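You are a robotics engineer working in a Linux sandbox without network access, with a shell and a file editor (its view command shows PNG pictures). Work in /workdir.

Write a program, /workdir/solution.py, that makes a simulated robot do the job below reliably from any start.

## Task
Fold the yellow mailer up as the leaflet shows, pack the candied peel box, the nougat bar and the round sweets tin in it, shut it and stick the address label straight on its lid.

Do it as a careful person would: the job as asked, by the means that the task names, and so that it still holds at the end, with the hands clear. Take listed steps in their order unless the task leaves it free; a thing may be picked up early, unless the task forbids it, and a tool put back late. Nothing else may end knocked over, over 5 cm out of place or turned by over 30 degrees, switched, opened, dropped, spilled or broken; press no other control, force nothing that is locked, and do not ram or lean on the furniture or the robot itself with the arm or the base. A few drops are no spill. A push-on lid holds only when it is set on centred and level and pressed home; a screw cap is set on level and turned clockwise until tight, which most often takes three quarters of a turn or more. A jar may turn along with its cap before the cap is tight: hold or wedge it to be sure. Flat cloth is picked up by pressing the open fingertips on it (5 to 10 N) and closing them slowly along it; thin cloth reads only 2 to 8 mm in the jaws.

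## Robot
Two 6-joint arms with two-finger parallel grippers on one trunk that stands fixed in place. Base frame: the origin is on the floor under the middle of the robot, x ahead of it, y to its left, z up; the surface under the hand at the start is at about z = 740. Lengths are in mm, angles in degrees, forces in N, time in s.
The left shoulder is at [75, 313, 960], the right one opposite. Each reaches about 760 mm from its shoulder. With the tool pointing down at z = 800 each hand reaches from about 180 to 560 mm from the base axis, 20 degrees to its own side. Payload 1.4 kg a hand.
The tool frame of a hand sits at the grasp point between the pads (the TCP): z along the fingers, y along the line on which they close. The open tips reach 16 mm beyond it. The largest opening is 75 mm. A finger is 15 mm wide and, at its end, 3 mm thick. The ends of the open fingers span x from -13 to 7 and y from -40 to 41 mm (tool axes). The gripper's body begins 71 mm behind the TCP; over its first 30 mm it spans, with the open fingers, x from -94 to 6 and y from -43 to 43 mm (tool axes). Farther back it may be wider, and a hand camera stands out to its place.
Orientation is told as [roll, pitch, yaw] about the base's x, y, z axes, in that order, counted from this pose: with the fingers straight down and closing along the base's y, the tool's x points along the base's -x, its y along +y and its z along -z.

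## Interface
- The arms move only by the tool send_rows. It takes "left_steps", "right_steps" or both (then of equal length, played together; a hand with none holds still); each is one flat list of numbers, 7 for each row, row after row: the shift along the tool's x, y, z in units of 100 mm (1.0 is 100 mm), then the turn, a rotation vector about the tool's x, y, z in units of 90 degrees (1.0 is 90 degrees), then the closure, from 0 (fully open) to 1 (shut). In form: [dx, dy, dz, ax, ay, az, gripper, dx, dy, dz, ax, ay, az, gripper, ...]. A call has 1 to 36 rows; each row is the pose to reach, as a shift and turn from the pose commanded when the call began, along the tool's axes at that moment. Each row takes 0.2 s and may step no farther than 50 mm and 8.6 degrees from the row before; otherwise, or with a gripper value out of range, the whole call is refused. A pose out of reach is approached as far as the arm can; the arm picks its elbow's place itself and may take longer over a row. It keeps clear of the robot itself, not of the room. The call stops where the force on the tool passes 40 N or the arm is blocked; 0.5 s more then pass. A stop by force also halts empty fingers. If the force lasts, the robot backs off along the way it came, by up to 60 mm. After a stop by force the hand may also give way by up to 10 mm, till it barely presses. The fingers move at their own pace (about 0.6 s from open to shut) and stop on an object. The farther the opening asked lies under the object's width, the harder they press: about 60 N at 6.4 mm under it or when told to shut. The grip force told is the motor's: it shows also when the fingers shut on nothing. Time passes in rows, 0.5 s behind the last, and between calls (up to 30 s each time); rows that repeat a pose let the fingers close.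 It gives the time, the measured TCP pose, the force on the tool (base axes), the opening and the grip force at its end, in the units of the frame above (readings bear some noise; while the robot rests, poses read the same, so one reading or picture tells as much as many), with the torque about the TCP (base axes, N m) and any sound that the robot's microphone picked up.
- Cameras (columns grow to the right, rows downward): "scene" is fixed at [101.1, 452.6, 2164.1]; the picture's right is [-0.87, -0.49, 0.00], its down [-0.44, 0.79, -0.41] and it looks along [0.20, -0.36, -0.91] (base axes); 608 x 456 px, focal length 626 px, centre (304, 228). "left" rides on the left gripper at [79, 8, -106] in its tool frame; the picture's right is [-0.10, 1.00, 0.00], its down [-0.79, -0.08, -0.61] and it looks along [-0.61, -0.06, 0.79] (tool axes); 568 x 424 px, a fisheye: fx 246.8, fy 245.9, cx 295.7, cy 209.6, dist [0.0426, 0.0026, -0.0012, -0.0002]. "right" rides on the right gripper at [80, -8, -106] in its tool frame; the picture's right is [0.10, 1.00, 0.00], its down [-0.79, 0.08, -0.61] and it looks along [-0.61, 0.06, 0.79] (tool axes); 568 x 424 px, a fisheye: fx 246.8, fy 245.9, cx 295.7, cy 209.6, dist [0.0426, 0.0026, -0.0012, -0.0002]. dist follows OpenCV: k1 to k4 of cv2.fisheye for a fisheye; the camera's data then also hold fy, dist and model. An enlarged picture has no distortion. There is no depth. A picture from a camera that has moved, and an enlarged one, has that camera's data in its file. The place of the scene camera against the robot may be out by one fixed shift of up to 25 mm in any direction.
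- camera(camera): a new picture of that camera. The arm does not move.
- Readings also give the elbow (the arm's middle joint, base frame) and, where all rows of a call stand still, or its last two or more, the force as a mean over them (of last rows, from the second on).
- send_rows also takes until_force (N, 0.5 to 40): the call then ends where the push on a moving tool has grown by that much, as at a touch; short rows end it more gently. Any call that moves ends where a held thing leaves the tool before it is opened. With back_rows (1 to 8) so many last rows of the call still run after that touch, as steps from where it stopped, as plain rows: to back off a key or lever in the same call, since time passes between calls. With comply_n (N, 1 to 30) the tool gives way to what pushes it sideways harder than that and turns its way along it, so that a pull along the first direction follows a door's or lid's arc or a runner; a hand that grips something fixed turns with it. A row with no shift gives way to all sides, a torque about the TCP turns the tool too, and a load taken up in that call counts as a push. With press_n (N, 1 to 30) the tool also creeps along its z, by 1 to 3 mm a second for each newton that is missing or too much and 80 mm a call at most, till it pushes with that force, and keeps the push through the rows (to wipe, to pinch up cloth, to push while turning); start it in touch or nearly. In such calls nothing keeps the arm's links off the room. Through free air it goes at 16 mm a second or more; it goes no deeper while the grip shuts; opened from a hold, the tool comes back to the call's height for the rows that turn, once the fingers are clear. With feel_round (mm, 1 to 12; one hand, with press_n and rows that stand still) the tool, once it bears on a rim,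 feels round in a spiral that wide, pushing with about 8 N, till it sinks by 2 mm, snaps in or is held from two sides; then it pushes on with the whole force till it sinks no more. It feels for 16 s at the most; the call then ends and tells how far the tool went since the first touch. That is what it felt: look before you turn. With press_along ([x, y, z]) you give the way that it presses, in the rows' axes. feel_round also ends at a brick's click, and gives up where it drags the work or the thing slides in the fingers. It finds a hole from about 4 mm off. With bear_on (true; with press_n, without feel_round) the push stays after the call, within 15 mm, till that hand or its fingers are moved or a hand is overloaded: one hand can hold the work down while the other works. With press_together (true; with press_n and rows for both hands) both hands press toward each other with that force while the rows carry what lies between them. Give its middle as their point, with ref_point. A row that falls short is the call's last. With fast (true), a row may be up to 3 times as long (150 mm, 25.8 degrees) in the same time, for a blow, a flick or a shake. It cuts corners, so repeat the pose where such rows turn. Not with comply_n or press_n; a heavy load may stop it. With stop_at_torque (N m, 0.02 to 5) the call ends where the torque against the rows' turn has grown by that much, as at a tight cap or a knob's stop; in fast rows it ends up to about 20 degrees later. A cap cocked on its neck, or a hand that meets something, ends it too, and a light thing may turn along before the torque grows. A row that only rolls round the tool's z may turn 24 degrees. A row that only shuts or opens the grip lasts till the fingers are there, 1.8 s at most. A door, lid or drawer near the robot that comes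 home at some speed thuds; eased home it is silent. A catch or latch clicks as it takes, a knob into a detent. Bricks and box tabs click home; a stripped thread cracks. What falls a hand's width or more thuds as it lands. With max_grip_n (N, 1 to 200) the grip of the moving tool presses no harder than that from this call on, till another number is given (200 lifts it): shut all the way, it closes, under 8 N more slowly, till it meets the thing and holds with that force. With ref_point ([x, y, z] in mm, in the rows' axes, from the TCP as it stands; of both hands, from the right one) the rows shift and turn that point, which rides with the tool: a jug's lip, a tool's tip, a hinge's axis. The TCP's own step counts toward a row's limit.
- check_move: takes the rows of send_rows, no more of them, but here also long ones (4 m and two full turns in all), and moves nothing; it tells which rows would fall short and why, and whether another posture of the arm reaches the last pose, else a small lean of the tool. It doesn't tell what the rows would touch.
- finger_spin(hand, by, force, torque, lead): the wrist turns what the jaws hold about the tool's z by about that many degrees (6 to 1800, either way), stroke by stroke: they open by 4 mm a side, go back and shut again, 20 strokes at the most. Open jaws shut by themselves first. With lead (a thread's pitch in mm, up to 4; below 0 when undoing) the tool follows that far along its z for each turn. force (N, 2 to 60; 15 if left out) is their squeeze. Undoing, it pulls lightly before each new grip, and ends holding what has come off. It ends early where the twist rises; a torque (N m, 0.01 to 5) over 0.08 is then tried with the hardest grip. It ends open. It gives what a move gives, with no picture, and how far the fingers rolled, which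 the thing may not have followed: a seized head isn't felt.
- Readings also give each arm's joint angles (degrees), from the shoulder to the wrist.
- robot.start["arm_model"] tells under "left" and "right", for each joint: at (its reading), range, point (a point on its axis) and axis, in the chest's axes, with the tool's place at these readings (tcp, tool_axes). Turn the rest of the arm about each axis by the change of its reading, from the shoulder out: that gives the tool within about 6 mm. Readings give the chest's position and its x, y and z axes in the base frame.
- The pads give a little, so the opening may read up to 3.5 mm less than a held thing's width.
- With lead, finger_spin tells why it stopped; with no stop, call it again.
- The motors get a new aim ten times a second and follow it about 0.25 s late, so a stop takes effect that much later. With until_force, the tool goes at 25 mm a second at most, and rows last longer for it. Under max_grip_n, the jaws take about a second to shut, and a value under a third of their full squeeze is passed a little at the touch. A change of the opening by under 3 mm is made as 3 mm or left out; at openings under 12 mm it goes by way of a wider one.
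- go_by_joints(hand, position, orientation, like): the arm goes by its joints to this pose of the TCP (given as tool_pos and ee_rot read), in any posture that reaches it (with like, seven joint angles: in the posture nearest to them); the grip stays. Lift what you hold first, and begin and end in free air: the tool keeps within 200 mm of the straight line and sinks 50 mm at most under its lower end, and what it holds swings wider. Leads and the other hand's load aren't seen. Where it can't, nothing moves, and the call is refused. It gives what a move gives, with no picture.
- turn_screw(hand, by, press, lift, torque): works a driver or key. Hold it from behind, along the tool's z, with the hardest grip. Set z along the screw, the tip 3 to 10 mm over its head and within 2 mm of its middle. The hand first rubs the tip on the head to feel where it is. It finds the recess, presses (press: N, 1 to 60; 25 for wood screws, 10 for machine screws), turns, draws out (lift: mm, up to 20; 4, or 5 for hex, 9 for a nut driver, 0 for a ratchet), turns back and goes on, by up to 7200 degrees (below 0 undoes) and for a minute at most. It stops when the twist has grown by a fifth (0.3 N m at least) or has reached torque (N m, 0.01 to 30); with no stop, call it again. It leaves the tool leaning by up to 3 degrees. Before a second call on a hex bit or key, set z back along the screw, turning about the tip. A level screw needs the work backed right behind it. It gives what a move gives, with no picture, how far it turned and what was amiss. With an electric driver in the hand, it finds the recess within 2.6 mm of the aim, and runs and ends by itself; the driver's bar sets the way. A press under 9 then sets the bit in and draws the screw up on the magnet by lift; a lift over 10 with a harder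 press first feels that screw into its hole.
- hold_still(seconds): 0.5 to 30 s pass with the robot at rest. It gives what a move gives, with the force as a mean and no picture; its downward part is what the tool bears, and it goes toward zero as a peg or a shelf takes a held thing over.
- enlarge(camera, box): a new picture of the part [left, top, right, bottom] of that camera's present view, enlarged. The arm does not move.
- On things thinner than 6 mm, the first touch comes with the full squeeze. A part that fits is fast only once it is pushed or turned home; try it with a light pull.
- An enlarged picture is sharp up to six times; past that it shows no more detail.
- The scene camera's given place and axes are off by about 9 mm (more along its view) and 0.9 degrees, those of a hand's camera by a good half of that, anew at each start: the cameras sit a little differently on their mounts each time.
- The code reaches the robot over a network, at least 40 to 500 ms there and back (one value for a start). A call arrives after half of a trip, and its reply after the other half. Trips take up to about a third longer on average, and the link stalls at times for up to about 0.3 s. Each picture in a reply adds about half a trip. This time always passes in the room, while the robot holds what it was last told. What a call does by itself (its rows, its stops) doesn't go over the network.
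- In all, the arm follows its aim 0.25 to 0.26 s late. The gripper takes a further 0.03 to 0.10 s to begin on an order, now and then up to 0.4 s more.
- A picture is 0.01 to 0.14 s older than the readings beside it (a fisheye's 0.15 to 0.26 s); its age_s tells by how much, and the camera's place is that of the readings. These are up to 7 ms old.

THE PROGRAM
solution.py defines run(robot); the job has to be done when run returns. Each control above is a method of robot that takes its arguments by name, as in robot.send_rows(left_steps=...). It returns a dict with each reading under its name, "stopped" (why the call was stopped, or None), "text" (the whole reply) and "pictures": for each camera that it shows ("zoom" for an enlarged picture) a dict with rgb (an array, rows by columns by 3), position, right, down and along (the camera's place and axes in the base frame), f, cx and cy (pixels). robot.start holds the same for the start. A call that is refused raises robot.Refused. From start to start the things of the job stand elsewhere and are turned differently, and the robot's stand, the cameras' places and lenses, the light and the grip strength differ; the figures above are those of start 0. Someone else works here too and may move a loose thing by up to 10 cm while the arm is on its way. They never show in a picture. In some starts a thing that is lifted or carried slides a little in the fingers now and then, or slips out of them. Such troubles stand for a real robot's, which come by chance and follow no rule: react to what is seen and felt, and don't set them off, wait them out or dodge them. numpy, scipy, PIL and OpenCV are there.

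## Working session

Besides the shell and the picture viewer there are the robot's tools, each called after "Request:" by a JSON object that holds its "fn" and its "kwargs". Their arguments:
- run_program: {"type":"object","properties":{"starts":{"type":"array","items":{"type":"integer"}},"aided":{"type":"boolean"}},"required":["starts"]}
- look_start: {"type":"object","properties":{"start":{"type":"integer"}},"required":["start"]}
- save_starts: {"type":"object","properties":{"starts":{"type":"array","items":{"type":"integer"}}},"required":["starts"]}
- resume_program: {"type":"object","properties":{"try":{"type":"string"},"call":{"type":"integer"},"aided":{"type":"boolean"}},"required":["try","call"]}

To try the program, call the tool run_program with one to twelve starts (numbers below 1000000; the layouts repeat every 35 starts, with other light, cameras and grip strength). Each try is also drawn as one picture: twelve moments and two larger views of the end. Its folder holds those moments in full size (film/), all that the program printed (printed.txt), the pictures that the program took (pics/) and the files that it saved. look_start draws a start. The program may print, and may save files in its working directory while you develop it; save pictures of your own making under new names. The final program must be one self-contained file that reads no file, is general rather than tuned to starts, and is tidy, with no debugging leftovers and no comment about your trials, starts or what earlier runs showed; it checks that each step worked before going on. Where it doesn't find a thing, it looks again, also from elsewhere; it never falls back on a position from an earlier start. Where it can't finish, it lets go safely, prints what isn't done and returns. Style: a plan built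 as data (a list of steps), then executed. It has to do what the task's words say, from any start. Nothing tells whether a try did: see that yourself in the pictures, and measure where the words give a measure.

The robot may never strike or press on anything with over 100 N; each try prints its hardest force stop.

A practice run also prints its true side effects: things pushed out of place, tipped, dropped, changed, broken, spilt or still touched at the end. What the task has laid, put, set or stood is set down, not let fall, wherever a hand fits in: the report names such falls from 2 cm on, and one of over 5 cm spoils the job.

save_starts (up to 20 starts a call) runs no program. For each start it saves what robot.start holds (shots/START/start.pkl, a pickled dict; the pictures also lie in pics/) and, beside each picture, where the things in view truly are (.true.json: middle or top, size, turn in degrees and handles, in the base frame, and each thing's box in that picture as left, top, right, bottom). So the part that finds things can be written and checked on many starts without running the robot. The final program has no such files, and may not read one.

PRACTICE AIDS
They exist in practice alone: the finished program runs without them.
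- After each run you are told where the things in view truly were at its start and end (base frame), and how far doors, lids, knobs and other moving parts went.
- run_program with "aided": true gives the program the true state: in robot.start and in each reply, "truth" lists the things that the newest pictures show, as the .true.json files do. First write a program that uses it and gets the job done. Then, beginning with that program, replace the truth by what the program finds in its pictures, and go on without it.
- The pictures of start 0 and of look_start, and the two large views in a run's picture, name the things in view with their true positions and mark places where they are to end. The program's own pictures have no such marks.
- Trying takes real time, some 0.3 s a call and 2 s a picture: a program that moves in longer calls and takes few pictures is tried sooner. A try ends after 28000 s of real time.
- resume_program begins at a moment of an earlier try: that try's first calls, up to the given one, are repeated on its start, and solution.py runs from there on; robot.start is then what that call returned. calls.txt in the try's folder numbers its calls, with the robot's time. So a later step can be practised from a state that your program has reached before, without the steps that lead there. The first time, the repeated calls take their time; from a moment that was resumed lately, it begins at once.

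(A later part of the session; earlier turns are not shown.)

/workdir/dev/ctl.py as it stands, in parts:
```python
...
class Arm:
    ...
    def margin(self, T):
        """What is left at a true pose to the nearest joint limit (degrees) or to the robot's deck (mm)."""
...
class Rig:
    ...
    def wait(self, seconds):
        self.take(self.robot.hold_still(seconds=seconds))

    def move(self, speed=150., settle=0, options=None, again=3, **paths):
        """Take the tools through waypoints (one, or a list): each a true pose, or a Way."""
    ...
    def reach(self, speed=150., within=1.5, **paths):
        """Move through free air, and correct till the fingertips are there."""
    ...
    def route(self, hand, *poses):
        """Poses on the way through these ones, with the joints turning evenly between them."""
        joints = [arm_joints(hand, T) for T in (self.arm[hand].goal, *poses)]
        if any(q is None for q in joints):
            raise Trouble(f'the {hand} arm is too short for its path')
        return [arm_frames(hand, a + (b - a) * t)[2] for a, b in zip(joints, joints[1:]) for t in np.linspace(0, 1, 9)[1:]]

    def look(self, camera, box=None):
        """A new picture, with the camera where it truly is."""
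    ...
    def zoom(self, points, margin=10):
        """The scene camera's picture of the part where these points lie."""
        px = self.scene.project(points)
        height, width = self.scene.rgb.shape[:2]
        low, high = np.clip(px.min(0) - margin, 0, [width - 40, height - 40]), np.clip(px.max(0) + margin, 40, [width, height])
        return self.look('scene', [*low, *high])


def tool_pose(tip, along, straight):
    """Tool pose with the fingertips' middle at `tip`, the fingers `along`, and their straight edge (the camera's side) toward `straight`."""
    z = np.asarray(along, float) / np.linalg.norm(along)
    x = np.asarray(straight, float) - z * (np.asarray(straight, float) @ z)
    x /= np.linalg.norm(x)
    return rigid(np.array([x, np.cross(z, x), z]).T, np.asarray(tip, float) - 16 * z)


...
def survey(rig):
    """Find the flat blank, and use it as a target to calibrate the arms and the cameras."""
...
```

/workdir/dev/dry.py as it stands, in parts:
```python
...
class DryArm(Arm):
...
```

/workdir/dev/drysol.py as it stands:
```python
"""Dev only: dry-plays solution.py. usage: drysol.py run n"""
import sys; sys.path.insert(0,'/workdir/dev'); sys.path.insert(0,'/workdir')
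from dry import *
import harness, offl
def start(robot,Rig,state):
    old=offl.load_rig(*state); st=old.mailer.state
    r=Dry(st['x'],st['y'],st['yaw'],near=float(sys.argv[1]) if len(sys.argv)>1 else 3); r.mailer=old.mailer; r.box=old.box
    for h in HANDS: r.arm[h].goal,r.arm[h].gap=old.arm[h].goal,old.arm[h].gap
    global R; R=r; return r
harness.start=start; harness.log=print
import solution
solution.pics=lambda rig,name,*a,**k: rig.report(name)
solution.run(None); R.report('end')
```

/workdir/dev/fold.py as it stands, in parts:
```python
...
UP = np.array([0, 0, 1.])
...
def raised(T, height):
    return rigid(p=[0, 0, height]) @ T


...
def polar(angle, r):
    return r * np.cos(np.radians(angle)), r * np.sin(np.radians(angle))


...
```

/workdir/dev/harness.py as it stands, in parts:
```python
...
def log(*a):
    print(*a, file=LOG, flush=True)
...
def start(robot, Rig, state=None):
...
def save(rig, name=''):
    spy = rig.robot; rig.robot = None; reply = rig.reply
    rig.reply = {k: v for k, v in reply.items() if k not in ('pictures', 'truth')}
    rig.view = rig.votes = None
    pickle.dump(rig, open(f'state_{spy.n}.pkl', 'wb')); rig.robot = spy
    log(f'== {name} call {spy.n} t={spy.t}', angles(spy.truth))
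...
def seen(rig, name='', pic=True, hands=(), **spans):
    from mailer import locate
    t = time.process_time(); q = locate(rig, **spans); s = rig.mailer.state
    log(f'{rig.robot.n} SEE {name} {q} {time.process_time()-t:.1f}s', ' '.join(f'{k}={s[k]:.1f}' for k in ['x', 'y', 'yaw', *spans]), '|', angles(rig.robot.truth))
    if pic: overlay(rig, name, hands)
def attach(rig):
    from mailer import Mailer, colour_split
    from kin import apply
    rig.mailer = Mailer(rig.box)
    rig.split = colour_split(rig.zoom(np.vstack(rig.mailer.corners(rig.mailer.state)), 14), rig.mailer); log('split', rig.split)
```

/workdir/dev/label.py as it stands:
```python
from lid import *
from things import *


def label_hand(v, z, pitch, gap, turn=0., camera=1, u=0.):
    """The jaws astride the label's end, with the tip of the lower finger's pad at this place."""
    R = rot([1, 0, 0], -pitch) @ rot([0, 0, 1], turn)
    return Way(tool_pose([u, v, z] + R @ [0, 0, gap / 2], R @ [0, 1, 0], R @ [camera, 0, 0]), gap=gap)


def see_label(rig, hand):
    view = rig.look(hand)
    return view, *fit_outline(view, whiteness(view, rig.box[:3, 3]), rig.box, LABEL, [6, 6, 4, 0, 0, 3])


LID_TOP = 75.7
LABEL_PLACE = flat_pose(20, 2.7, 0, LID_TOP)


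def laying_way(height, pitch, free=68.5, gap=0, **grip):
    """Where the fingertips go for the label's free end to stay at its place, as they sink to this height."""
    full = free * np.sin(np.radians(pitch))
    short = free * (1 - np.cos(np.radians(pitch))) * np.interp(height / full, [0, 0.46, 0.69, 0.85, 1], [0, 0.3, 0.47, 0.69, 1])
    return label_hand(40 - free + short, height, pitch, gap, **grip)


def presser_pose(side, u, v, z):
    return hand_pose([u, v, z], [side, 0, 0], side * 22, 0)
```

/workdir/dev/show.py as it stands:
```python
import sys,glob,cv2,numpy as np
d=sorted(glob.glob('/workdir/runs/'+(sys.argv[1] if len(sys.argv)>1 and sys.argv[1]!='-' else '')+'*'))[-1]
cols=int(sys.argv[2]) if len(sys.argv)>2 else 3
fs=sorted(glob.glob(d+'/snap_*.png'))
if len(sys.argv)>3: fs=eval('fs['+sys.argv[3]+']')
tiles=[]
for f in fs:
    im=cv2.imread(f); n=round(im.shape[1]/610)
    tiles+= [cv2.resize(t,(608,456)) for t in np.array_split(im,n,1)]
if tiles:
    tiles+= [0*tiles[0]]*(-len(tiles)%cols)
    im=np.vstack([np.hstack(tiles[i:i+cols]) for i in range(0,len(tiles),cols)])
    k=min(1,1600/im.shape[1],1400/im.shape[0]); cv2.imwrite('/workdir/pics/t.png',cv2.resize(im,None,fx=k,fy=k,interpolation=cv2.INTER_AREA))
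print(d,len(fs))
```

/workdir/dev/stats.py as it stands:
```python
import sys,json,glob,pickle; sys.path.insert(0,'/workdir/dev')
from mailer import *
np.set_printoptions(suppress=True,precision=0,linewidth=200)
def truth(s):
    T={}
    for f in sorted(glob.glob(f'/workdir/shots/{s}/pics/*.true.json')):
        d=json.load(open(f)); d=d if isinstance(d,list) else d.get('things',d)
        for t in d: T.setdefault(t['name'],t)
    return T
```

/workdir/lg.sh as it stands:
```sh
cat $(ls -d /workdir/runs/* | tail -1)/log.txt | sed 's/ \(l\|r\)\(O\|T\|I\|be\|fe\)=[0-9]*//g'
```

```bash
cd /workdir; sh lg.sh | cut -c1-200; python3 dev/show.py - 4 1:
```

```text
386 SEE shut (147, 245) 0.1s x=401.6 y=20.2 yaw=-87.7 | box=408,24,-87,t0 rW=89
==  call 393 t=943.5 F=89 box=408,24,-87,t0 lW=93 lid=90 rW=89 tuck flap=90
396 hover l:(-150,44,23) e(-0,-1,-2) L(-40,0) w0.0 f1 r:(-0,-11,58) e(-0,-0,0) L(0,-48) w0.4 f1 | B=91 F=89 box=408,24,-87,t0 lW=93 lid=90
     [([419.0, 2.0, 854.0], -88.0, 46, [826.0, 883.0], {})]
399 touch l:(-150,44,23) e(-0,-1,-2) L(-40,1) w0.0 f1 r:(1,-19,33) e(1,1,1) L(0,-48) w0.4 f3 | B=91 F=89 box=408,24,-87,t0 lW=93 lid=90
     [([417.0, 0.0, 837.0], -88.0, 30, [816.0, 857.0], {})]
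402 laid l:(-150,44,23) e(-0,-1,-2) L(-40,1) w0.0 f2 r:(2,-24,13) e(2,3,8) L(-0,-49) w0.4 f3 | B=91 F=89 box=409,24,-87,t0 lW=93 lid=86 tuck flap=94
     [([415.0, 0.0, 827.0], -88.0, 3, [817.0, 837.0], {})]
==  call 402 t=951.9 B=91 F=89 box=409,24,-87,t0 lW=93 lid=86 tuck flap=94
410 held l:(1,21,4) e(1,1,4) L(-22,-0) w0.0 f9 r:(2,-24,9) e(2,3,4) L(-0,-49) w0.4 f2 | B=91 F=89 box=408,24,-87,t0 lW=93 lid=90 rW=89 tuck flap=90
     [([415.0, 0.0, 824.0], -88.0, 0, [816.0, 833.0], {})]
==  call 410 t=962.5 B=91 F=89 box=408,24,-87,t0 lW=93 lid=90 rW=89 tuck flap=90
413 open l:(1,21,3) e(1,1,3) L(-22,-0) w0.0 f8 r:(1,-24,10) e(1,-1,-0) L(-0,-48) w14.4 f2 | B=91 F=89 box=408,24,-87,t0 lW=93 lid=92 rW=89 tuck flap=89
     [([413.0, 0.0, 819.0], -88.0, 3, [813.0, 826.0], {})]
416 off l:(1,21,3) e(1,1,3) L(-22,-0) w0.0 f9 r:(2,-53,24) e(2,2,-1) L(0,-48) w14.4 f3 | B=91 F=89 box=408,24,-87,t0 lW=93 lid=92 rW=89 tuck flap=89
     [([412.0, -1.0, 815.0], -88.0, 3, [813.0, 816.0], {})]
421 free l:(-70,10,24) e(0,0,-6) L(-21,0) w0.0 f4 r:(463,-197,144) e(0,-3,-0) L(1,0) w14.4 f3 | B=91 F=89 box=409,24,-87,t0 lW=93 lid=90 rW=89 tuck flap=89
     [([412.0, 0.0, 815.0], -88.0, 1, [814.0, 816.0], {})]
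==  call 421 t=981.9 B=91 F=89 box=409,24,-87,t0 lW=93 lid=90 rW=89 tuck flap=89
423 press 4 l:(-0,6,2) e(0,2,2) L(-22,-0) w0.0 f11 | B=91 F=89 box=408,24,-87,t0 lW=93 lid=92 rW=89 tuck flap=89
427 press -14 l:(-1,-16,2) e(-1,-2,2) L(-22,0) w0.0 f6 | B=91 F=89 box=408,24,-87,t0 lW=93 lid=92 rW=89 tuck flap=89
430 press -32 l:(-0,-33,1) e(0,-1,1) L(-22,0) w0.0 f9 | B=91 F=89 box=408,24,-87,t0 lW=93 lid=92 rW=89 tuck flap=89
434 press 34 l:(1,35,3) e(1,1,3) L(-22,-0) w0.0 f12 | B=91 F=89 box=408,24,-87,t0 lW=93 lid=92 rW=89 tuck flap=88
438 pressed l:(-68,11,26) e(2,1,-4) L(-22,0) w0.0 f4 r:(463,-197,144) e(0,-3,-0) L(1,0) w14.4 f2 | B=91 F=89 box=408,24,-87,t0 lW=93 lid=91 rW=89 tuck flap=88
     [([412.0, 0.0, 814.0], -88.0, 2, [812.0, 816.0], {})]
==  call 439 t=1018.3 box=408,24,-87,t0 lW=93
/workdir/runs/050_start14 8
```

View /workdir/pics/t.png

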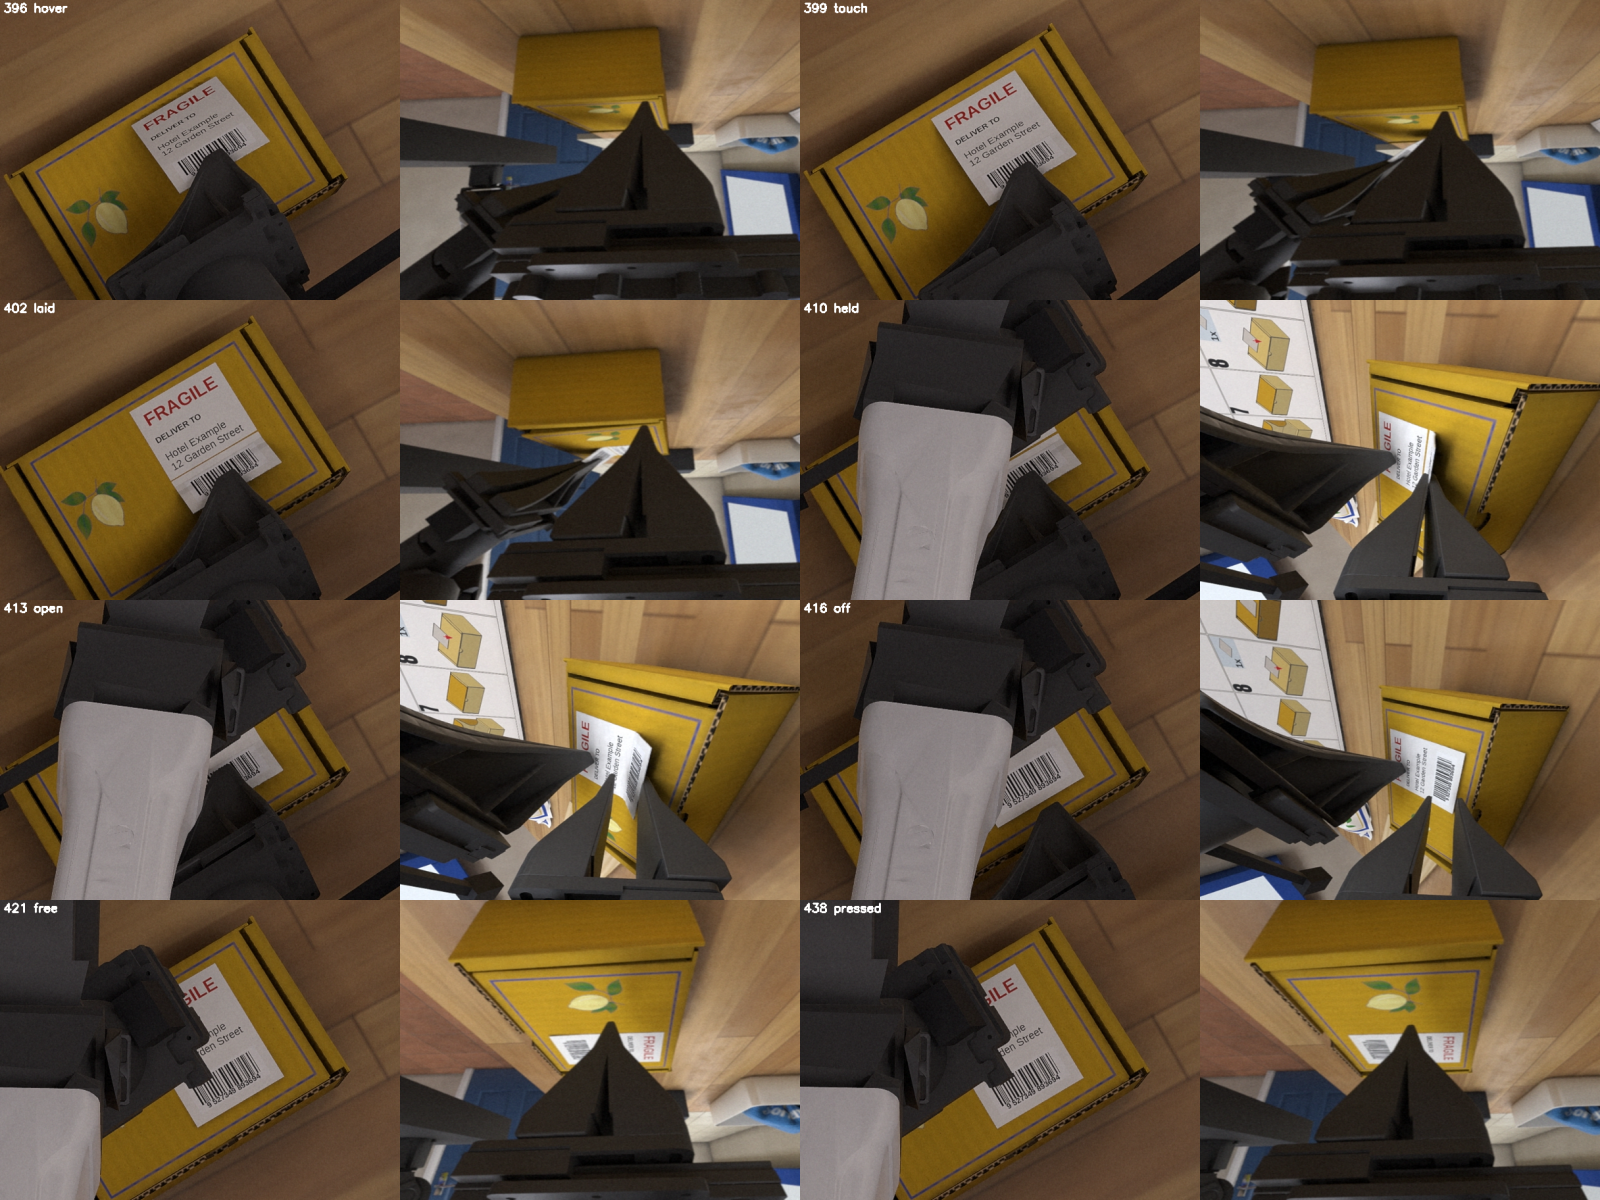

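```bash
cd /workdir
cat > /tmp/g.py <<'EOF'
import sys; sys.path.insert(0,'/workdir/dev')
from dry import *
from stats import truth
from fold import *
L=DryArm('left')
def grasp(c,yaw,lean,z=4):
    d=np.array([*polar(yaw,1),0]); s,co=np.sin(np.radians(lean)),np.cos(np.radians(lean))
    return tool_pose([c[0],c[1],749+z],-s*d-co*UP,d)
for s in range(20):
    T=truth(s); out=[]
    for n in ('candied peel box','nougat bar'):
        if n not in T: out.append('-'); continue
        t=T[n]
        out.append(f"{t['centre'][0]:4.0f},{t['centre'][1]:4.0f},{t['yaw']:5.0f} "+' '.join(f"{max(min(L.margin(grasp(t['centre'],t['yaw']+f,l,z)) for z in (4,70)) for f in (0,180)):3.0f}" for l in (-10,0,10,20,28,35)))
    t=T.get('round sweets tin'); m=T['yellow mailer']
    print(f'{s:2d}',' | '.join(out),'|',t and t['centre'][:2],m['centre'][:2],m['yaw'])
EOF
python3 /tmp/g.py
```

```text
 0  534, 341, -175 -62   5  32  52  59  49 |  547, 262, -168 -43 -44  28  48  63  55 | [522.0, 420.0] [423.0, -44.0] -100.0
 1  401, 362, -128  27  38  45  35  29  23 |  467, 317, -121  21  31  40  48  50  46 | [335.0, 407.0] [364.0, -58.0] -70.0
 2  516, 342,  -22 -30  17  35  51  56  48 |  540, 419,  -15 -29 -30  26  45  58  60 | [492.0, 266.0] [426.0, -100.0] -74.0
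 3  415, 360,  104  38  39  34  29  25  20 |  339, 335,  111  35  31  27  25  25  25 | [491.0, 385.0] [444.0, -46.0] -58.0
 4  298, 523,  -96  30  40  39  30  23  18 |  378, 520,  -89  25  34  42  49  44  40 | [218.0, 526.0] [312.0, 138.0] -106.0
 5  471, 428,  -23   9  25  38  51  51  45 |  496, 504,  -16 -15   9  28  43  54  61 | [446.0, 352.0] [391.0, 70.0] -109.0
 6  445, 373,   95  33  36  36  31  27  23 |  366, 359,  102  38  36  31  25  20  14 | [524.0, 386.0] [356.0, 56.0] -71.0
 7  424, 333,  -99  34  38  42  40  36  32 |  504, 326,  -92  30  28  29  30  27  24 | [344.0, 341.0] [415.0, -40.0] -110.0
 8  537, 341, -136 -17  10  29  44  56  59 |  596, 287, -129  -3  -6 -99  23  36  46 | [478.0, 395.0] [415.0, -6.0] -105.0
 9  438, 418, -110  22  32  42  51  46  41 |  515, 396, -103  12  20  29  36  41  45 | [361.0, 440.0] [435.0, 34.0] -83.0
10  423, 312, -164  20  35  49  37  28  20 |  449, 236, -157  17  31  44  47  39  32 | [396.0, 387.0] [404.0, -48.0] -58.0
11  425, 488,  107  29  33  35  36  32  29 |  350, 459,  114  41  40  35  29  24  19 | [500.0, 516.0] [340.0, 60.0] -68.0
12  438, 334,  175  17  32  47  41  31  24 |  436, 254, -178  17  33  48  41  31  23 | [440.0, 414.0] [369.0, -47.0] -120.0
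13  433, 459,  -62  34  34  35  30  26  22 |  501, 502,  -55  24  22  21  24  25  26 | [365.0, 417.0] [372.0, 76.0] -75.0
14  536, 330,  -19 -36   7  31  49  61  53 |  556, 408,  -12 -34 -35  21  43  58  63 | [516.0, 253.0] [435.0, -54.0] -87.0
15  430, 344,    8  18  33  48  39  29  21 |  414, 422,   15  18  33  48  40  30  22 | [446.0, 266.0] [365.0, 0.0] -78.0
16  391, 392,  -80  39  41  36  30  25  21 |  469, 412,  -73  32  32  31  27  23  19 | [314.0, 373.0] [357.0, 28.0] -124.0
17  352, 367, -109  36  39  32  26  22  20 |  430, 346, -102  31  37  42  45  42  38 | [275.0, 388.0] [339.0, 13.0] -68.0
18  334, 364,  102  31  28  27  25  19  13 |  257, 342,  109  14  10   8  10   9  11 | [411.0, 386.0] [387.0, -3.0] -113.0
19  371, 425,  115  41  39  33  27  22  18 |  301, 386,  122  28  24  21  19  19  20 | [441.0, 464.0] [382.0, -4.0] -62.0
```

```bash
cd /workdir; cat > solution.py <<'EOF'
import sys; sys.path.insert(0,'/workdir/dev')
from label import *
from harness import *
import pickle,time
def run(robot):
    t0=time.time(); rig=start(robot,Rig); D=[]; T={t['name']:t for t in robot.start['truth']}
    def keep(name,v):
        T.update({t['name']:t for t in rig.robot.truth}); D.append((name,dict(rgb=v.rgb,pose=v.pose,f=v.f,centre=v.centre,dist=v.dist)))
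    try:
        log('began',time.strftime('%X'))
        survey(rig); log('misfit',rig.debug['misfit'],[s[0][0] for s in rig.debug['sights']],len(rig.debug['tips'])); attach(rig); seen(rig,'blank',pic=False); save(rig)
        keep('scene',rig.look('scene'))
        keep('left half',rig.zoom([[x,y,766] for x in (180,680) for y in (150,620)],0))
        keep('right half',rig.zoom([[x,y,815] for x in (200,560) for y in (-180,-580)],0))
        c=np.array(T['candied peel box']['centre']); L=rig.arm['left']
        for n in ('round sweets tin','candied peel box','nougat bar'):
            t=T[n]; P=[]
            for f in (0,180):
                d=np.array([*polar(t['yaw']+f,1),0]); co,s=polar(28,1); P.append(tool_pose([*t['centre'][:2],749+65],-s*d-co*UP,d))
            P=max(P,key=L.margin)
            rig.move(220,left=rig.route('left',raised(P,30))); rig.reach(110,3,left=P); rig.wait(.5); keep(n,rig.look('left'))
        log('ended',time.strftime('%X'),time.time()-t0)
    except Exception:
        log(traceback.format_exc())
    pickle.dump((D,T),open('views.pkl','wb'))
EOF
```

```text
(no output)
```

Request:
{"fn": "run_program", "kwargs": {"starts": [1,4,8,9,13,18], "aided": true}}

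```text
start 1: the program crashed; ended at 0 s after 0 calls; force stops 0; side effects: none; picture: runs/051_start1/film.png
truly, at the start (base frame, mm): yellow mailer middle [364.0, -58.0, 741.0], turned -70.0 degrees; candied peel box middle [401.0, 362.0, 757.0], turned -128.0 degrees; yellow mailer inside top [368.0, -56.0, 743.0], turned -70.0 degrees; nougat bar middle [467.0, 317.0, 757.0], turned -121.0 degrees; round sweets tin middle [335.0, 407.0, 757.0], turned -124.0 degrees; address label middle [409.0, -397.0, 815.0], turned -105.0 degrees; yellow mailer front wall middle [279.0, -88.0, 741.0], turned to 0.0 degrees (shut 90.0, open 0.0); yellow mailer right front ear middle [317.0, -190.0, 741.0], turned to -0.0 degrees (shut 90.0, open 0.0); yellow mailer right outer wall middle [407.0, -175.0, 741.0], turned to -0.0 degrees (shut 90.0, open 0.0); yellow mailer left front ear middle [243.0, 15.0, 741.0], turned to -0.0 degrees (shut 90.0, open 0.0); yellow mailer back wall middle [449.0, -27.0, 741.0], turned to -0.0 degrees (shut 90.0, open 0.0); yellow mailer right wall top middle [420.0, -213.0, 741.0], turned to 0.0 degrees (shut 90.0, open 0.0); yellow mailer left outer wall middle [322.0, 60.0, 741.0], turned to -0.0 degrees (shut 90.0, open 0.0); yellow mailer right back ear middle [485.0, -130.0, 741.0], turned to 0.0 degrees (shut 90.0, open 0.0); yellow mailer right inner wall middle [433.0, -250.0, 741.0], turned to 0.0 degrees (shut 90.0, open 0.0); yellow mailer left back ear middle [411.0, 75.0, 741.0], turned to 0.0 degrees (shut 90.0, open 0.0)
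truly, at the end (base frame, mm): yellow mailer middle [364.0, -58.0, 741.0], turned -70.0 degrees; candied peel box middle [401.0, 362.0, 757.0], turned -128.0 degrees; yellow mailer inside top [368.0, -56.0, 743.0], turned -70.0 degrees; nougat bar middle [467.0, 317.0, 757.0], turned -121.0 degrees; round sweets tin middle [335.0, 407.0, 757.0], turned -124.0 degrees; address label middle [409.0, -397.0, 815.0], turned -105.0 degrees; yellow mailer front wall middle [279.0, -88.0, 741.0], turned to 0.0 degrees (shut 90.0, open 0.0); yellow mailer right front ear middle [317.0, -190.0, 741.0], turned to -0.0 degrees (shut 90.0, open 0.0); yellow mailer right outer wall middle [407.0, -175.0, 741.0], turned to -0.0 degrees (shut 90.0, open 0.0); yellow mailer left front ear middle [243.0, 15.0, 741.0], turned to -0.0 degrees (shut 90.0, open 0.0); yellow mailer back wall middle [449.0, -27.0, 741.0], turned to -0.0 degrees (shut 90.0, open 0.0); yellow mailer right wall top middle [420.0, -213.0, 741.0], turned to 0.0 degrees (shut 90.0, open 0.0); yellow mailer left outer wall middle [322.0, 60.0, 741.0], turned to -0.0 degrees (shut 90.0, open 0.0); yellow mailer right back ear middle [485.0, -130.0, 741.0], turned to 0.0 degrees (shut 90.0, open 0.0); yellow mailer right inner wall middle [433.0, -250.0, 741.0], turned to 0.0 degrees (shut 90.0, open 0.0); yellow mailer left back ear middle [411.0, 75.0, 741.0], turned to 0.0 degrees (shut 90.0, open 0.0)
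truly, parts that move: yellow mailer front wall turns from 90 (shut) to 0 (open) degrees: 0 at the start, 0 to 0 on the way, 0 at the end; yellow mailer right front ear turns from 90 (shut) to 0 (open) degrees: -0 at the start, -0 to -0 on the way, -0 at the end; yellow mailer right outer wall turns from 90 (shut) to 0 (open) degrees: -0 at the start, -0 to -0 on the way, -0 at the end; yellow mailer left front ear turns from 90 (shut) to 0 (open) degrees: -0 at the start, -0 to -0 on the way, -0 at the end; yellow mailer back wall turns from 90 (shut) to 0 (open) degrees: -0 at the start, -0 to -0 on the way, -0 at the end; yellow mailer right wall top turns from 90 (shut) to 0 (open) degrees: 0 at the start, 0 to 0 on the way, 0 at the end; yellow mailer left outer wall turns from 90 (shut) to 0 (open) degrees: -0 at the start, -0 to -0 on the way, -0 at the end; yellow mailer right back ear turns from 90 (shut) to 0 (open) degrees: 0 at the start, 0 to 0 on the way, 0 at the end
Traceback (most recent call last):
  File "solution.py", line 6, in run
    t0=time.time(); rig=start(robot,Rig); D=[]; T={t['name']:t for t in robot.start['truth']}
                        ~~~~~^^^^^^^^^^^
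  File "/workdir/dev/harness.py", line 38, in start
    rig = Rig(Spy(robot))
  File "/workdir/dev/ctl.py", line 130, in __init__
    self.arm = {h: Arm(h, robot.start) for h in HANDS}
                   ~~~^^^^^^^^^^^^^^^^
  File "/workdir/dev/ctl.py", line 53, in __init__
    self.goal, self.force, self.gap, self.point = self.pose, np.zeros(3), OPEN, TIP
                                                  ^^^^^^^^^
  File "/workdir/dev/ctl.py", line 88, in pose
    return arm_frames(self.hand, self.q + self.error(self.q, self.slack) - self.flex * self.torque(self.q, self.force))[2]
                                                                                                           ^^^^^^^^^^
AttributeError: 'Arm' object has no attribute 'force'

start 4: the program crashed; ended at 0 s after 0 calls; force stops 0; side effects: none; picture: runs/051_start4/film.png
truly, at the start (base frame, mm): yellow mailer middle [312.0, 138.0, 741.0], turned -106.0 degrees; candied peel box middle [298.0, 523.0, 757.0], turned -96.0 degrees; yellow mailer inside top [316.0, 137.0, 743.0], turned -106.0 degrees; nougat bar middle [378.0, 520.0, 757.0], turned -89.0 degrees; round sweets tin middle [218.0, 526.0, 757.0], turned -92.0 degrees; address label middle [332.0, -235.0, 815.0], turned -85.0 degrees; yellow mailer right outer wall middle [278.0, 18.0, 741.0], turned to -0.0 degrees (shut 90.0, open 0.0); yellow mailer right wall top middle [267.0, -20.0, 741.0], turned to 0.0 degrees (shut 90.0, open 0.0); yellow mailer right inner wall middle [256.0, -58.0, 741.0], turned to 0.0 degrees (shut 90.0, open 0.0); yellow mailer right front ear middle [197.0, 58.0, 741.0], turned to -0.0 degrees (shut 90.0, open 0.0); yellow mailer right back ear middle [368.0, 9.0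, 741.0], turned to 0.0 degrees (shut 90.0, open 0.0); yellow mailer front wall middle [226.0, 163.0, 741.0], turned to 0.0 degrees (shut 90.0, open 0.0); yellow mailer back wall middle [400.0, 114.0, 741.0], turned to -0.0 degrees (shut 90.0, open 0.0); order board middle [298.0, 523.0, 744.0], turned -92.0 degrees; yellow mailer right lid wing middle [456.0, -11.0, 741.0], turned to 0.0 degrees (shut 90.0, open 0.0); label feeder middle [375.0, -231.0, 777.0], turned -85.0 degrees
truly, at the end (base frame, mm): yellow mailer middle [312.0, 138.0, 741.0], turned -106.0 degrees; candied peel box middle [298.0, 523.0, 757.0], turned -96.0 degrees; yellow mailer inside top [316.0, 137.0, 743.0], turned -106.0 degrees; nougat bar middle [378.0, 520.0, 757.0], turned -89.0 degrees; round sweets tin middle [218.0, 526.0, 757.0], turned -92.0 degrees; address label middle [332.0, -235.0, 815.0], turned -85.0 degrees; yellow mailer right outer wall middle [278.0, 18.0, 741.0], turned to -0.0 degrees (shut 90.0, open 0.0); yellow mailer right wall top middle [267.0, -20.0, 741.0], turned to 0.0 degrees (shut 90.0, open 0.0); yellow mailer right inner wall middle [256.0, -58.0, 741.0], turned to 0.0 degrees (shut 90.0, open 0.0); yellow mailer right front ear middle [197.0, 58.0, 741.0], turned to -0.0 degrees (shut 90.0, open 0.0); yellow mailer right back ear middle [368.0, 9.0, 741.0], turned to 0.0 degrees (shut 90.0, open 0.0); yellow mailer front wall middle [226.0, 163.0, 741.0], turned to 0.0 degrees (shut 90.0, open 0.0); yellow mailer back wall middle [400.0, 114.0, 741.0], turned to -0.0 degrees (shut 90.0, open 0.0); order board middle [298.0, 523.0, 744.0], turned -92.0 degrees; yellow mailer right lid wing middle [456.0, -11.0, 741.0], turned to 0.0 degrees (shut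 90.0, open 0.0); label feeder middle [375.0, -231.0, 777.0], turned -85.0 degrees
truly, parts that move: yellow mailer right outer wall turns from 90 (shut) to 0 (open) degrees: -0 at the start, -0 to -0 on the way, -0 at the end; yellow mailer right wall top turns from 90 (shut) to 0 (open) degrees: 0 at the start, 0 to 0 on the way, 0 at the end; yellow mailer right inner wall turns from 90 (shut) to 0 (open) degrees: 0 at the start, 0 to 0 on the way, 0 at the end; yellow mailer right front ear turns from 90 (shut) to 0 (open) degrees: -0 at the start, -0 to -0 on the way, -0 at the end; yellow mailer right back ear turns from 90 (shut) to 0 (open) degrees: 0 at the start, 0 to 0 on the way, 0 at the end; yellow mailer front wall turns from 90 (shut) to 0 (open) degrees: 0 at the start, 0 to 0 on the way, 0 at the end; yellow mailer back wall turns from 90 (shut) to 0 (open) degrees: -0 at the start, -0 to -0 on the way, -0 at the end; yellow mailer right lid wing turns from 90 (shut) to 0 (open) degrees: 0 at the start, 0 to 0 on the way, 0 at the end
Traceback (most recent call last):
  File "solution.py", line 6, in run
    t0=time.time(); rig=start(robot,Rig); D=[]; T={t['name']:t for t in robot.start['truth']}
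                        ~~~~~^^^^^^^^^^^
  File "/workdir/dev/harness.py", line 38, in start
    rig = Rig(Spy(robot))
  File "/workdir/dev/ctl.py", line 130, in __init__
    self.arm = {h: Arm(h, robot.start) for h in HANDS}
                   ~~~^^^^^^^^^^^^^^^^
  File "/workdir/dev/ctl.py", line 53, in __init__
    self.goal, self.force, self.gap, self.point = self.pose, np.zeros(3), OPEN, TIP
                                                  ^^^^^^^^^
  File "/workdir/dev/ctl.py", line 88, in pose
    return arm_frames(self.hand, self.q + self.error(self.q, self.slack) - self.flex * self.torque(self.q, self.force))[2]
                                                                                                           ^^^^^^^^^^
AttributeError: 'Arm' object has no attribute 'force'

start 8: the program crashed; ended at 0 s after 0 calls; force stops 0; side effects: none; picture: runs/051_start8/film.png
truly, at the start (base frame, mm): yellow mailer middle [415.0, -6.0, 741.0], turned -105.0 degrees; candied peel box middle [537.0, 341.0, 757.0], turned -136.0 degrees; yellow mailer inside top [419.0, -7.0, 743.0], turned -105.0 degrees; nougat bar middle [596.0, 287.0, 757.0], turned -129.0 degrees; round sweets tin middle [478.0, 395.0, 757.0], turned -132.0 degrees; address label middle [448.0, -449.0, 815.0], turned -55.0 degrees; label feeder middle [483.0, -425.0, 777.0], turned -55.0 degrees; yellow mailer right inner wall middle [361.0, -203.0, 741.0], turned to 0.0 degrees (shut 90.0, open 0.0); yellow mailer right wall top middle [371.0, -165.0, 741.0], turned to 0.0 degrees (shut 90.0, open 0.0); order board middle [537.0, 341.0, 744.0], turned -132.0 degrees; yellow mailer right outer wall middle [382.0, -127.0, 741.0], turned to -0.0 degrees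 (shut 90.0, open 0.0); yellow mailer right front ear middle [300.0, -88.0, 741.0], turned to -0.0 degrees (shut 90.0, open 0.0); yellow mailer right back ear middle [472.0, -135.0, 741.0], turned to 0.0 degrees (shut 90.0, open 0.0)
truly, at the end (base frame, mm): yellow mailer middle [415.0, -6.0, 741.0], turned -105.0 degrees; candied peel box middle [537.0, 341.0, 757.0], turned -136.0 degrees; yellow mailer inside top [419.0, -7.0, 743.0], turned -105.0 degrees; nougat bar middle [596.0, 287.0, 757.0], turned -129.0 degrees; round sweets tin middle [478.0, 395.0, 757.0], turned -132.0 degrees; address label middle [448.0, -449.0, 815.0], turned -55.0 degrees; label feeder middle [483.0, -425.0, 777.0], turned -55.0 degrees; yellow mailer right inner wall middle [361.0, -203.0, 741.0], turned to 0.0 degrees (shut 90.0, open 0.0); yellow mailer right wall top middle [371.0, -165.0, 741.0], turned to 0.0 degrees (shut 90.0, open 0.0); order board middle [537.0, 341.0, 744.0], turned -132.0 degrees; yellow mailer right outer wall middle [382.0, -127.0, 741.0], turned to -0.0 degrees (shut 90.0, open 0.0); yellow mailer right front ear middle [300.0, -88.0, 741.0], turned to -0.0 degrees (shut 90.0, open 0.0); yellow mailer right back ear middle [472.0, -135.0, 741.0], turned to 0.0 degrees (shut 90.0, open 0.0)
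truly, parts that move: yellow mailer right inner wall turns from 90 (shut) to 0 (open) degrees: 0 at the start, 0 to 0 on the way, 0 at the end; yellow mailer right wall top turns from 90 (shut) to 0 (open) degrees: 0 at the start, 0 to 0 on the way, 0 at the end; yellow mailer right outer wall turns from 90 (shut) to 0 (open) degrees: -0 at the start, -0 to -0 on the way, -0 at the end; yellow mailer right front ear turns from 90 (shut) to 0 (open) degrees: -0 at the start, -0 to -0 on the way, -0 at the end; yellow mailer right back ear turns from 90 (shut) to 0 (open) degrees: 0 at the start, 0 to 0 on the way, 0 at the end
Traceback (most recent call last):
  File "solution.py", line 6, in run
    t0=time.time(); rig=start(robot,Rig); D=[]; T={t['name']:t for t in robot.start['truth']}
                        ~~~~~^^^^^^^^^^^
  File "/workdir/dev/harness.py", line 38, in start
    rig = Rig(Spy(robot))
  File "/workdir/dev/ctl.py", line 130, in __init__
    self.arm = {h: Arm(h, robot.start) for h in HANDS}
                   ~~~^^^^^^^^^^^^^^^^
  File "/workdir/dev/ctl.py", line 53, in __init__
    self.goal, self.force, self.gap, self.point = self.pose, np.zeros(3), OPEN, TIP
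                                                  ^^^^^^^^^
  File "/workdir/dev/ctl.py", line 88, in pose
    return arm_frames(self.hand, self.q + self.error(self.q, self.slack) - self.flex * self.torque(self.q, self.force))[2]
                                                                                                           ^^^^^^^^^^
AttributeError: 'Arm' object has no attribute 'force'

start 9: the program crashed; ended at 0 s after 0 calls; force stops 0; side effects: none; picture: runs/051_start9/film.png
truly, at the start (base frame, mm): yellow mailer middle [435.0, 34.0, 741.0], turned -83.0 degrees; candied peel box middle [438.0, 418.0, 757.0], turned -110.0 degrees; yellow mailer inside top [439.0, 34.0, 743.0], turned -83.0 degrees; nougat bar middle [515.0, 396.0, 757.0], turned -103.0 degrees; round sweets tin middle [361.0, 440.0, 757.0], turned -106.0 degrees; address label middle [381.0, -294.0, 815.0], turned -79.0 degrees; label feeder middle [423.0, -286.0, 777.0], turned -79.0 degrees; yellow mailer right inner wall middle [458.0, -169.0, 741.0], turned to 0.0 degrees (shut 90.0, open 0.0); order board middle [438.0, 418.0, 744.0], turned -106.0 degrees; yellow mailer right wall top middle [453.0, -130.0, 741.0], turned to 0.0 degrees (shut 90.0, open 0.0); yellow mailer right front ear middle [359.0, -84.0, 741.0], turned to -0.0 degrees (shut 90.0, open 0.0); yellow mailer right outer wall middle [449.0, -90.0, 741.0], turned to -0.0 degrees (shut 90.0, open 0.0); yellow mailer left inner wall middle [412.0, 237.0, 741.0], turned to 0.0 degrees (shut 90.0, open 0.0); yellow mailer left wall top middle [416.0, 198.0, 741.0], turned to 0.0 degrees (shut 90.0, open 0.0); yellow mailer right back ear middle [536.0, -64.0, 741.0], turned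 to 0.0 degrees (shut 90.0, open 0.0)
truly, at the end (base frame, mm): yellow mailer middle [435.0, 34.0, 741.0], turned -83.0 degrees; candied peel box middle [438.0, 418.0, 757.0], turned -110.0 degrees; yellow mailer inside top [439.0, 34.0, 743.0], turned -83.0 degrees; nougat bar middle [515.0, 396.0, 757.0], turned -103.0 degrees; round sweets tin middle [361.0, 440.0, 757.0], turned -106.0 degrees; address label middle [381.0, -294.0, 815.0], turned -79.0 degrees; label feeder middle [423.0, -286.0, 777.0], turned -79.0 degrees; yellow mailer right inner wall middle [458.0, -169.0, 741.0], turned to 0.0 degrees (shut 90.0, open 0.0); order board middle [438.0, 418.0, 744.0], turned -106.0 degrees; yellow mailer right wall top middle [453.0, -130.0, 741.0], turned to 0.0 degrees (shut 90.0, open 0.0); yellow mailer right front ear middle [359.0, -84.0, 741.0], turned to -0.0 degrees (shut 90.0, open 0.0); yellow mailer right outer wall middle [449.0, -90.0, 741.0], turned to -0.0 degrees (shut 90.0, open 0.0); yellow mailer left inner wall middle [412.0, 237.0, 741.0], turned to 0.0 degrees (shut 90.0, open 0.0); yellow mailer left wall top middle [416.0, 198.0, 741.0], turned to 0.0 degrees (shut 90.0, open 0.0); yellow mailer right back ear middle [536.0, -64.0, 741.0], turned to 0.0 degrees (shut 90.0, open 0.0)
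truly, parts that move: yellow mailer right inner wall turns from 90 (shut) to 0 (open) degrees: 0 at the start, 0 to 0 on the way, 0 at the end; yellow mailer right wall top turns from 90 (shut) to 0 (open) degrees: 0 at the start, 0 to 0 on the way, 0 at the end; yellow mailer right front ear turns from 90 (shut) to 0 (open) degrees: -0 at the start, -0 to -0 on the way, -0 at the end; yellow mailer right outer wall turns from 90 (shut) to 0 (open) degrees: -0 at the start, -0 to -0 on the way, -0 at the end; yellow mailer left inner wall turns from 90 (shut) to 0 (open) degrees: 0 at the start, 0 to 0 on the way, 0 at the end; yellow mailer left wall top turns from 90 (shut) to 0 (open) degrees: 0 at the start, 0 to 0 on the way, 0 at the end; yellow mailer right back ear turns from 90 (shut) to 0 (open) degrees: 0 at the start, 0 to 0 on the way, 0 at the end
Traceback (most recent call last):
  File "solution.py", line 6, in run
    t0=time.time(); rig=start(robot,Rig); D=[]; T={t['name']:t for t in robot.start['truth']}
                        ~~~~~^^^^^^^^^^^
  File "/workdir/dev/harness.py", line 38, in start
    rig = Rig(Spy(robot))
  File "/workdir/dev/ctl.py", line 130, in __init__
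    self.arm = {h: Arm(h, robot.start) for h in HANDS}
                   ~~~^^^^^^^^^^^^^^^^
  File "/workdir/dev/ctl.py", line 53, in __init__
    self.goal, self.force, self.gap, self.point = self.pose, np.zeros(3), OPEN, TIP
                                                  ^^^^^^^^^
  File "/workdir/dev/ctl.py", line 88, in pose
    return arm_frames(self.hand, self.q + self.error(self.q, self.slack) - self.flex * self.torque(self.q, self.force))[2]
                                                                                                           ^^^^^^^^^^
AttributeError: 'Arm' object has no attribute 'force'

start 13: the program crashed; ended at 0 s after 0 calls; force stops 0; side effects: none; picture: runs/051_start13/film.png
truly, at the start (base frame, mm): yellow mailer middle [372.0, 76.0, 741.0], turned -75.0 degrees; candied peel box middle [433.0, 459.0, 757.0], turned -62.0 degrees; yellow mailer inside top [376.0, 77.0, 743.0], turned -75.0 degrees; nougat bar middle [501.0, 502.0, 757.0], turned -55.0 degrees; round sweets tin middle [365.0, 417.0, 757.0], turned -58.0 degrees; address label middle [346.0, -302.0, 815.0], turned -90.0 degrees; label feeder middle [389.0, -302.0, 777.0], turned -90.0 degrees; yellow mailer right inner wall middle [427.0, -121.0, 741.0], turned to 0.0 degrees (shut 90.0, open 0.0); order board middle [433.0, 459.0, 744.0], turned -58.0 degrees; yellow mailer right wall top middle [416.0, -83.0, 741.0], turned to 0.0 degrees (shut 90.0, open 0.0); yellow mailer right front ear middle [316.0, -53.0, 741.0], turned to -0.0 degrees (shut 90.0, open 0.0); yellow mailer right outer wall middle [406.0, -45.0, 741.0], turned to -0.0 degrees (shut 90.0, open 0.0); yellow mailer left inner wall middle [318.0, 272.0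, 741.0], turned to 0.0 degrees (shut 90.0, open 0.0); blue t-shirt middle [691.0, -301.0, 776.0], its own corners (two of the hem, then the upper outer ends) [[612.0, -305.0, 745.0], [684.0, -297.0, 745.0], [740.0, -399.0, 745.0], [636.0, -224.0, 745.0]], the middle of its top edge [775.0, -324.0, 749.0], 20% lying open; t-shirt basket middle [688.0, -310.0, 775.0], turned -90.0 degrees; yellow mailer right back ear middle [487.0, -6.0, 741.0], turned to 0.0 degrees (shut 90.0, open 0.0)
truly, at the end (base frame, mm): yellow mailer middle [372.0, 76.0, 741.0], turned -75.0 degrees; candied peel box middle [433.0, 459.0, 757.0], turned -62.0 degrees; yellow mailer inside top [376.0, 77.0, 743.0], turned -75.0 degrees; nougat bar middle [501.0, 502.0, 757.0], turned -55.0 degrees; round sweets tin middle [365.0, 417.0, 757.0], turned -58.0 degrees; address label middle [346.0, -302.0, 815.0], turned -90.0 degrees; label feeder middle [389.0, -302.0, 777.0], turned -90.0 degrees; yellow mailer right inner wall middle [427.0, -121.0, 741.0], turned to 0.0 degrees (shut 90.0, open 0.0); order board middle [433.0, 459.0, 744.0], turned -58.0 degrees; yellow mailer right wall top middle [416.0, -83.0, 741.0], turned to 0.0 degrees (shut 90.0, open 0.0); yellow mailer right front ear middle [316.0, -53.0, 741.0], turned to -0.0 degrees (shut 90.0, open 0.0); yellow mailer right outer wall middle [406.0, -45.0, 741.0], turned to -0.0 degrees (shut 90.0, open 0.0); yellow mailer left inner wall middle [318.0, 272.0, 741.0], turned to 0.0 degrees (shut 90.0, open 0.0); blue t-shirt middle [691.0, -301.0, 776.0], its own corners (two of the hem, then the upper outer ends) [[612.0, -305.0, 745.0], [684.0, -297.0, 745.0], [740.0, -399.0, 745.0], [636.0, -224.0, 745.0]], the middle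 of its top edge [775.0, -324.0, 749.0], 20% lying open; t-shirt basket middle [688.0, -310.0, 775.0], turned -90.0 degrees; yellow mailer right back ear middle [487.0, -6.0, 741.0], turned to 0.0 degrees (shut 90.0, open 0.0)
truly, parts that move: yellow mailer right inner wall turns from 90 (shut) to 0 (open) degrees: 0 at the start, 0 to 0 on the way, 0 at the end; yellow mailer right wall top turns from 90 (shut) to 0 (open) degrees: 0 at the start, 0 to 0 on the way, 0 at the end; yellow mailer right front ear turns from 90 (shut) to 0 (open) degrees: -0 at the start, -0 to -0 on the way, -0 at the end; yellow mailer right outer wall turns from 90 (shut) to 0 (open) degrees: -0 at the start, -0 to -0 on the way, -0 at the end; yellow mailer left inner wall turns from 90 (shut) to 0 (open) degrees: 0 at the start, 0 to 0 on the way, 0 at the end; yellow mailer right back ear turns from 90 (shut) to 0 (open) degrees: 0 at the start, 0 to 0 on the way, 0 at the end
Traceback (most recent call last):
  File "solution.py", line 6, in run
    t0=time.time(); rig=start(robot,Rig); D=[]; T={t['name']:t for t in robot.start['truth']}
                        ~~~~~^^^^^^^^^^^
  File "/workdir/dev/harness.py", line 38, in start
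    rig = Rig(Spy(robot))
  File "/workdir/dev/ctl.py", line 130, in __init__
    self.arm = {h: Arm(h, robot.start) for h in HANDS}
                   ~~~^^^^^^^^^^^^^^^^
  File "/workdir/dev/ctl.py", line 53, in __init__
    self.goal, self.force, self.gap, self.point = self.pose, np.zeros(3), OPEN, TIP
                                                  ^^^^^^^^^
  File "/workdir/dev/ctl.py", line 88, in pose
    return arm_frames(self.hand, self.q + self.error(self.q, self.slack) - self.flex * self.torque(self.q, self.force))[2]
                                                                                                           ^^^^^^^^^^
AttributeError: 'Arm' object has no attribute 'force'

start 18: the program crashed; ended at 0 s after 0 calls; force stops 0; side effects: none; picture: runs/051_start18/film.png
truly, at the start (base frame, mm): yellow mailer middle [387.0, -3.0, 741.0], turned -113.0 degrees; candied peel box middle [334.0, 364.0, 757.0], turned 102.0 degrees; yellow mailer inside top [390.0, -5.0, 743.0], turned -113.0 degrees; nougat bar middle [257.0, 342.0, 757.0], turned 109.0 degrees; round sweets tin middle [411.0, 386.0, 757.0], turned 106.0 degrees; address label middle [371.0, -424.0, 815.0], turned -82.0 degrees; label feeder middle [413.0, -418.0, 777.0], turned -82.0 degrees; order board middle [334.0, 364.0, 744.0], turned 106.0 degrees; yellow mailer left front ear middle [348.0, 132.0, 741.0], turned to -0.0 degrees (shut 90.0, open 0.0); yellow mailer right inner wall middle [306.0, -191.0, 741.0], turned to 0.0 degrees (shut 90.0, open 0.0); yellow mailer left inner wall middle [468.0, 184.0, 741.0], turned to 0.0 degrees (shut 90.0, open 0.0); yellow mailer left wall top middle [452.0, 148.0, 741.0], turned to 0.0 degrees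 (shut 90.0, open 0.0); yellow mailer right wall top middle [321.0, -155.0, 741.0], turned to 0.0 degrees (shut 90.0, open 0.0); yellow mailer left outer wall middle [436.0, 111.0, 741.0], turned to -0.0 degrees (shut 90.0, open 0.0); yellow mailer front wall middle [304.0, 32.0, 741.0], turned to 0.0 degrees (shut 90.0, open 0.0); yellow mailer right outer wall middle [337.0, -118.0, 741.0], turned to -0.0 degrees (shut 90.0, open 0.0)
truly, at the end (base frame, mm): yellow mailer middle [387.0, -3.0, 741.0], turned -113.0 degrees; candied peel box middle [334.0, 364.0, 757.0], turned 102.0 degrees; yellow mailer inside top [390.0, -5.0, 743.0], turned -113.0 degrees; nougat bar middle [257.0, 342.0, 757.0], turned 109.0 degrees; round sweets tin middle [411.0, 386.0, 757.0], turned 106.0 degrees; address label middle [371.0, -424.0, 815.0], turned -82.0 degrees; label feeder middle [413.0, -418.0, 777.0], turned -82.0 degrees; order board middle [334.0, 364.0, 744.0], turned 106.0 degrees; yellow mailer left front ear middle [348.0, 132.0, 741.0], turned to -0.0 degrees (shut 90.0, open 0.0); yellow mailer right inner wall middle [306.0, -191.0, 741.0], turned to 0.0 degrees (shut 90.0, open 0.0); yellow mailer left inner wall middle [468.0, 184.0, 741.0], turned to 0.0 degrees (shut 90.0, open 0.0); yellow mailer left wall top middle [452.0, 148.0, 741.0], turned to 0.0 degrees (shut 90.0, open 0.0); yellow mailer right wall top middle [321.0, -155.0, 741.0], turned to 0.0 degrees (shut 90.0, open 0.0); yellow mailer left outer wall middle [436.0, 111.0, 741.0], turned to -0.0 degrees (shut 90.0, open 0.0); yellow mailer front wall middle [304.0, 32.0, 741.0], turned to 0.0 degrees (shut 90.0, open 0.0); yellow mailer right outer wall middle [337.0, -118.0, 741.0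], turned to -0.0 degrees (shut 90.0, open 0.0)
truly, parts that move: yellow mailer left front ear turns from 90 (shut) to 0 (open) degrees: -0 at the start, -0 to -0 on the way, -0 at the end; yellow mailer right inner wall turns from 90 (shut) to 0 (open) degrees: 0 at the start, 0 to 0 on the way, 0 at the end; yellow mailer left inner wall turns from 90 (shut) to 0 (open) degrees: 0 at the start, 0 to 0 on the way, 0 at the end; yellow mailer left wall top turns from 90 (shut) to 0 (open) degrees: 0 at the start, 0 to 0 on the way, 0 at the end; yellow mailer right wall top turns from 90 (shut) to 0 (open) degrees: 0 at the start, 0 to 0 on the way, 0 at the end; yellow mailer left outer wall turns from 90 (shut) to 0 (open) degrees: -0 at the start, -0 to -0 on the way, -0 at the end; yellow mailer front wall turns from 90 (shut) to 0 (open) degrees: 0 at the start, 0 to 0 on the way, 0 at the end; yellow mailer right outer wall turns from 90 (shut) to 0 (open) degrees: -0 at the start, -0 to -0 on the way, -0 at the end
Traceback (most recent call last):
  File "solution.py", line 6, in run
    t0=time.time(); rig=start(robot,Rig); D=[]; T={t['name']:t for t in robot.start['truth']}
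                        ~~~~~^^^^^^^^^^^
  File "/workdir/dev/harness.py", line 38, in start
    rig = Rig(Spy(robot))
  File "/workdir/dev/ctl.py", line 130, in __init__
    self.arm = {h: Arm(h, robot.start) for h in HANDS}
                   ~~~^^^^^^^^^^^^^^^^
  File "/workdir/dev/ctl.py", line 53, in __init__
    self.goal, self.force, self.gap, self.point = self.pose, np.zeros(3), OPEN, TIP
                                                  ^^^^^^^^^
  File "/workdir/dev/ctl.py", line 88, in pose
    return arm_frames(self.hand, self.q + self.error(self.q, self.slack) - self.flex * self.torque(self.q, self.force))[2]
                                                                                                           ^^^^^^^^^^
AttributeError: 'Arm' object has no attribute 'force'
```

```bash
cd /workdir; for d in runs/051*; do echo $d; cut -c1-200 $d/log.txt; done
```

```text
runs/051_start1
runs/051_start13
runs/051_start18
runs/051_start4
runs/051_start8
runs/051_start9
```

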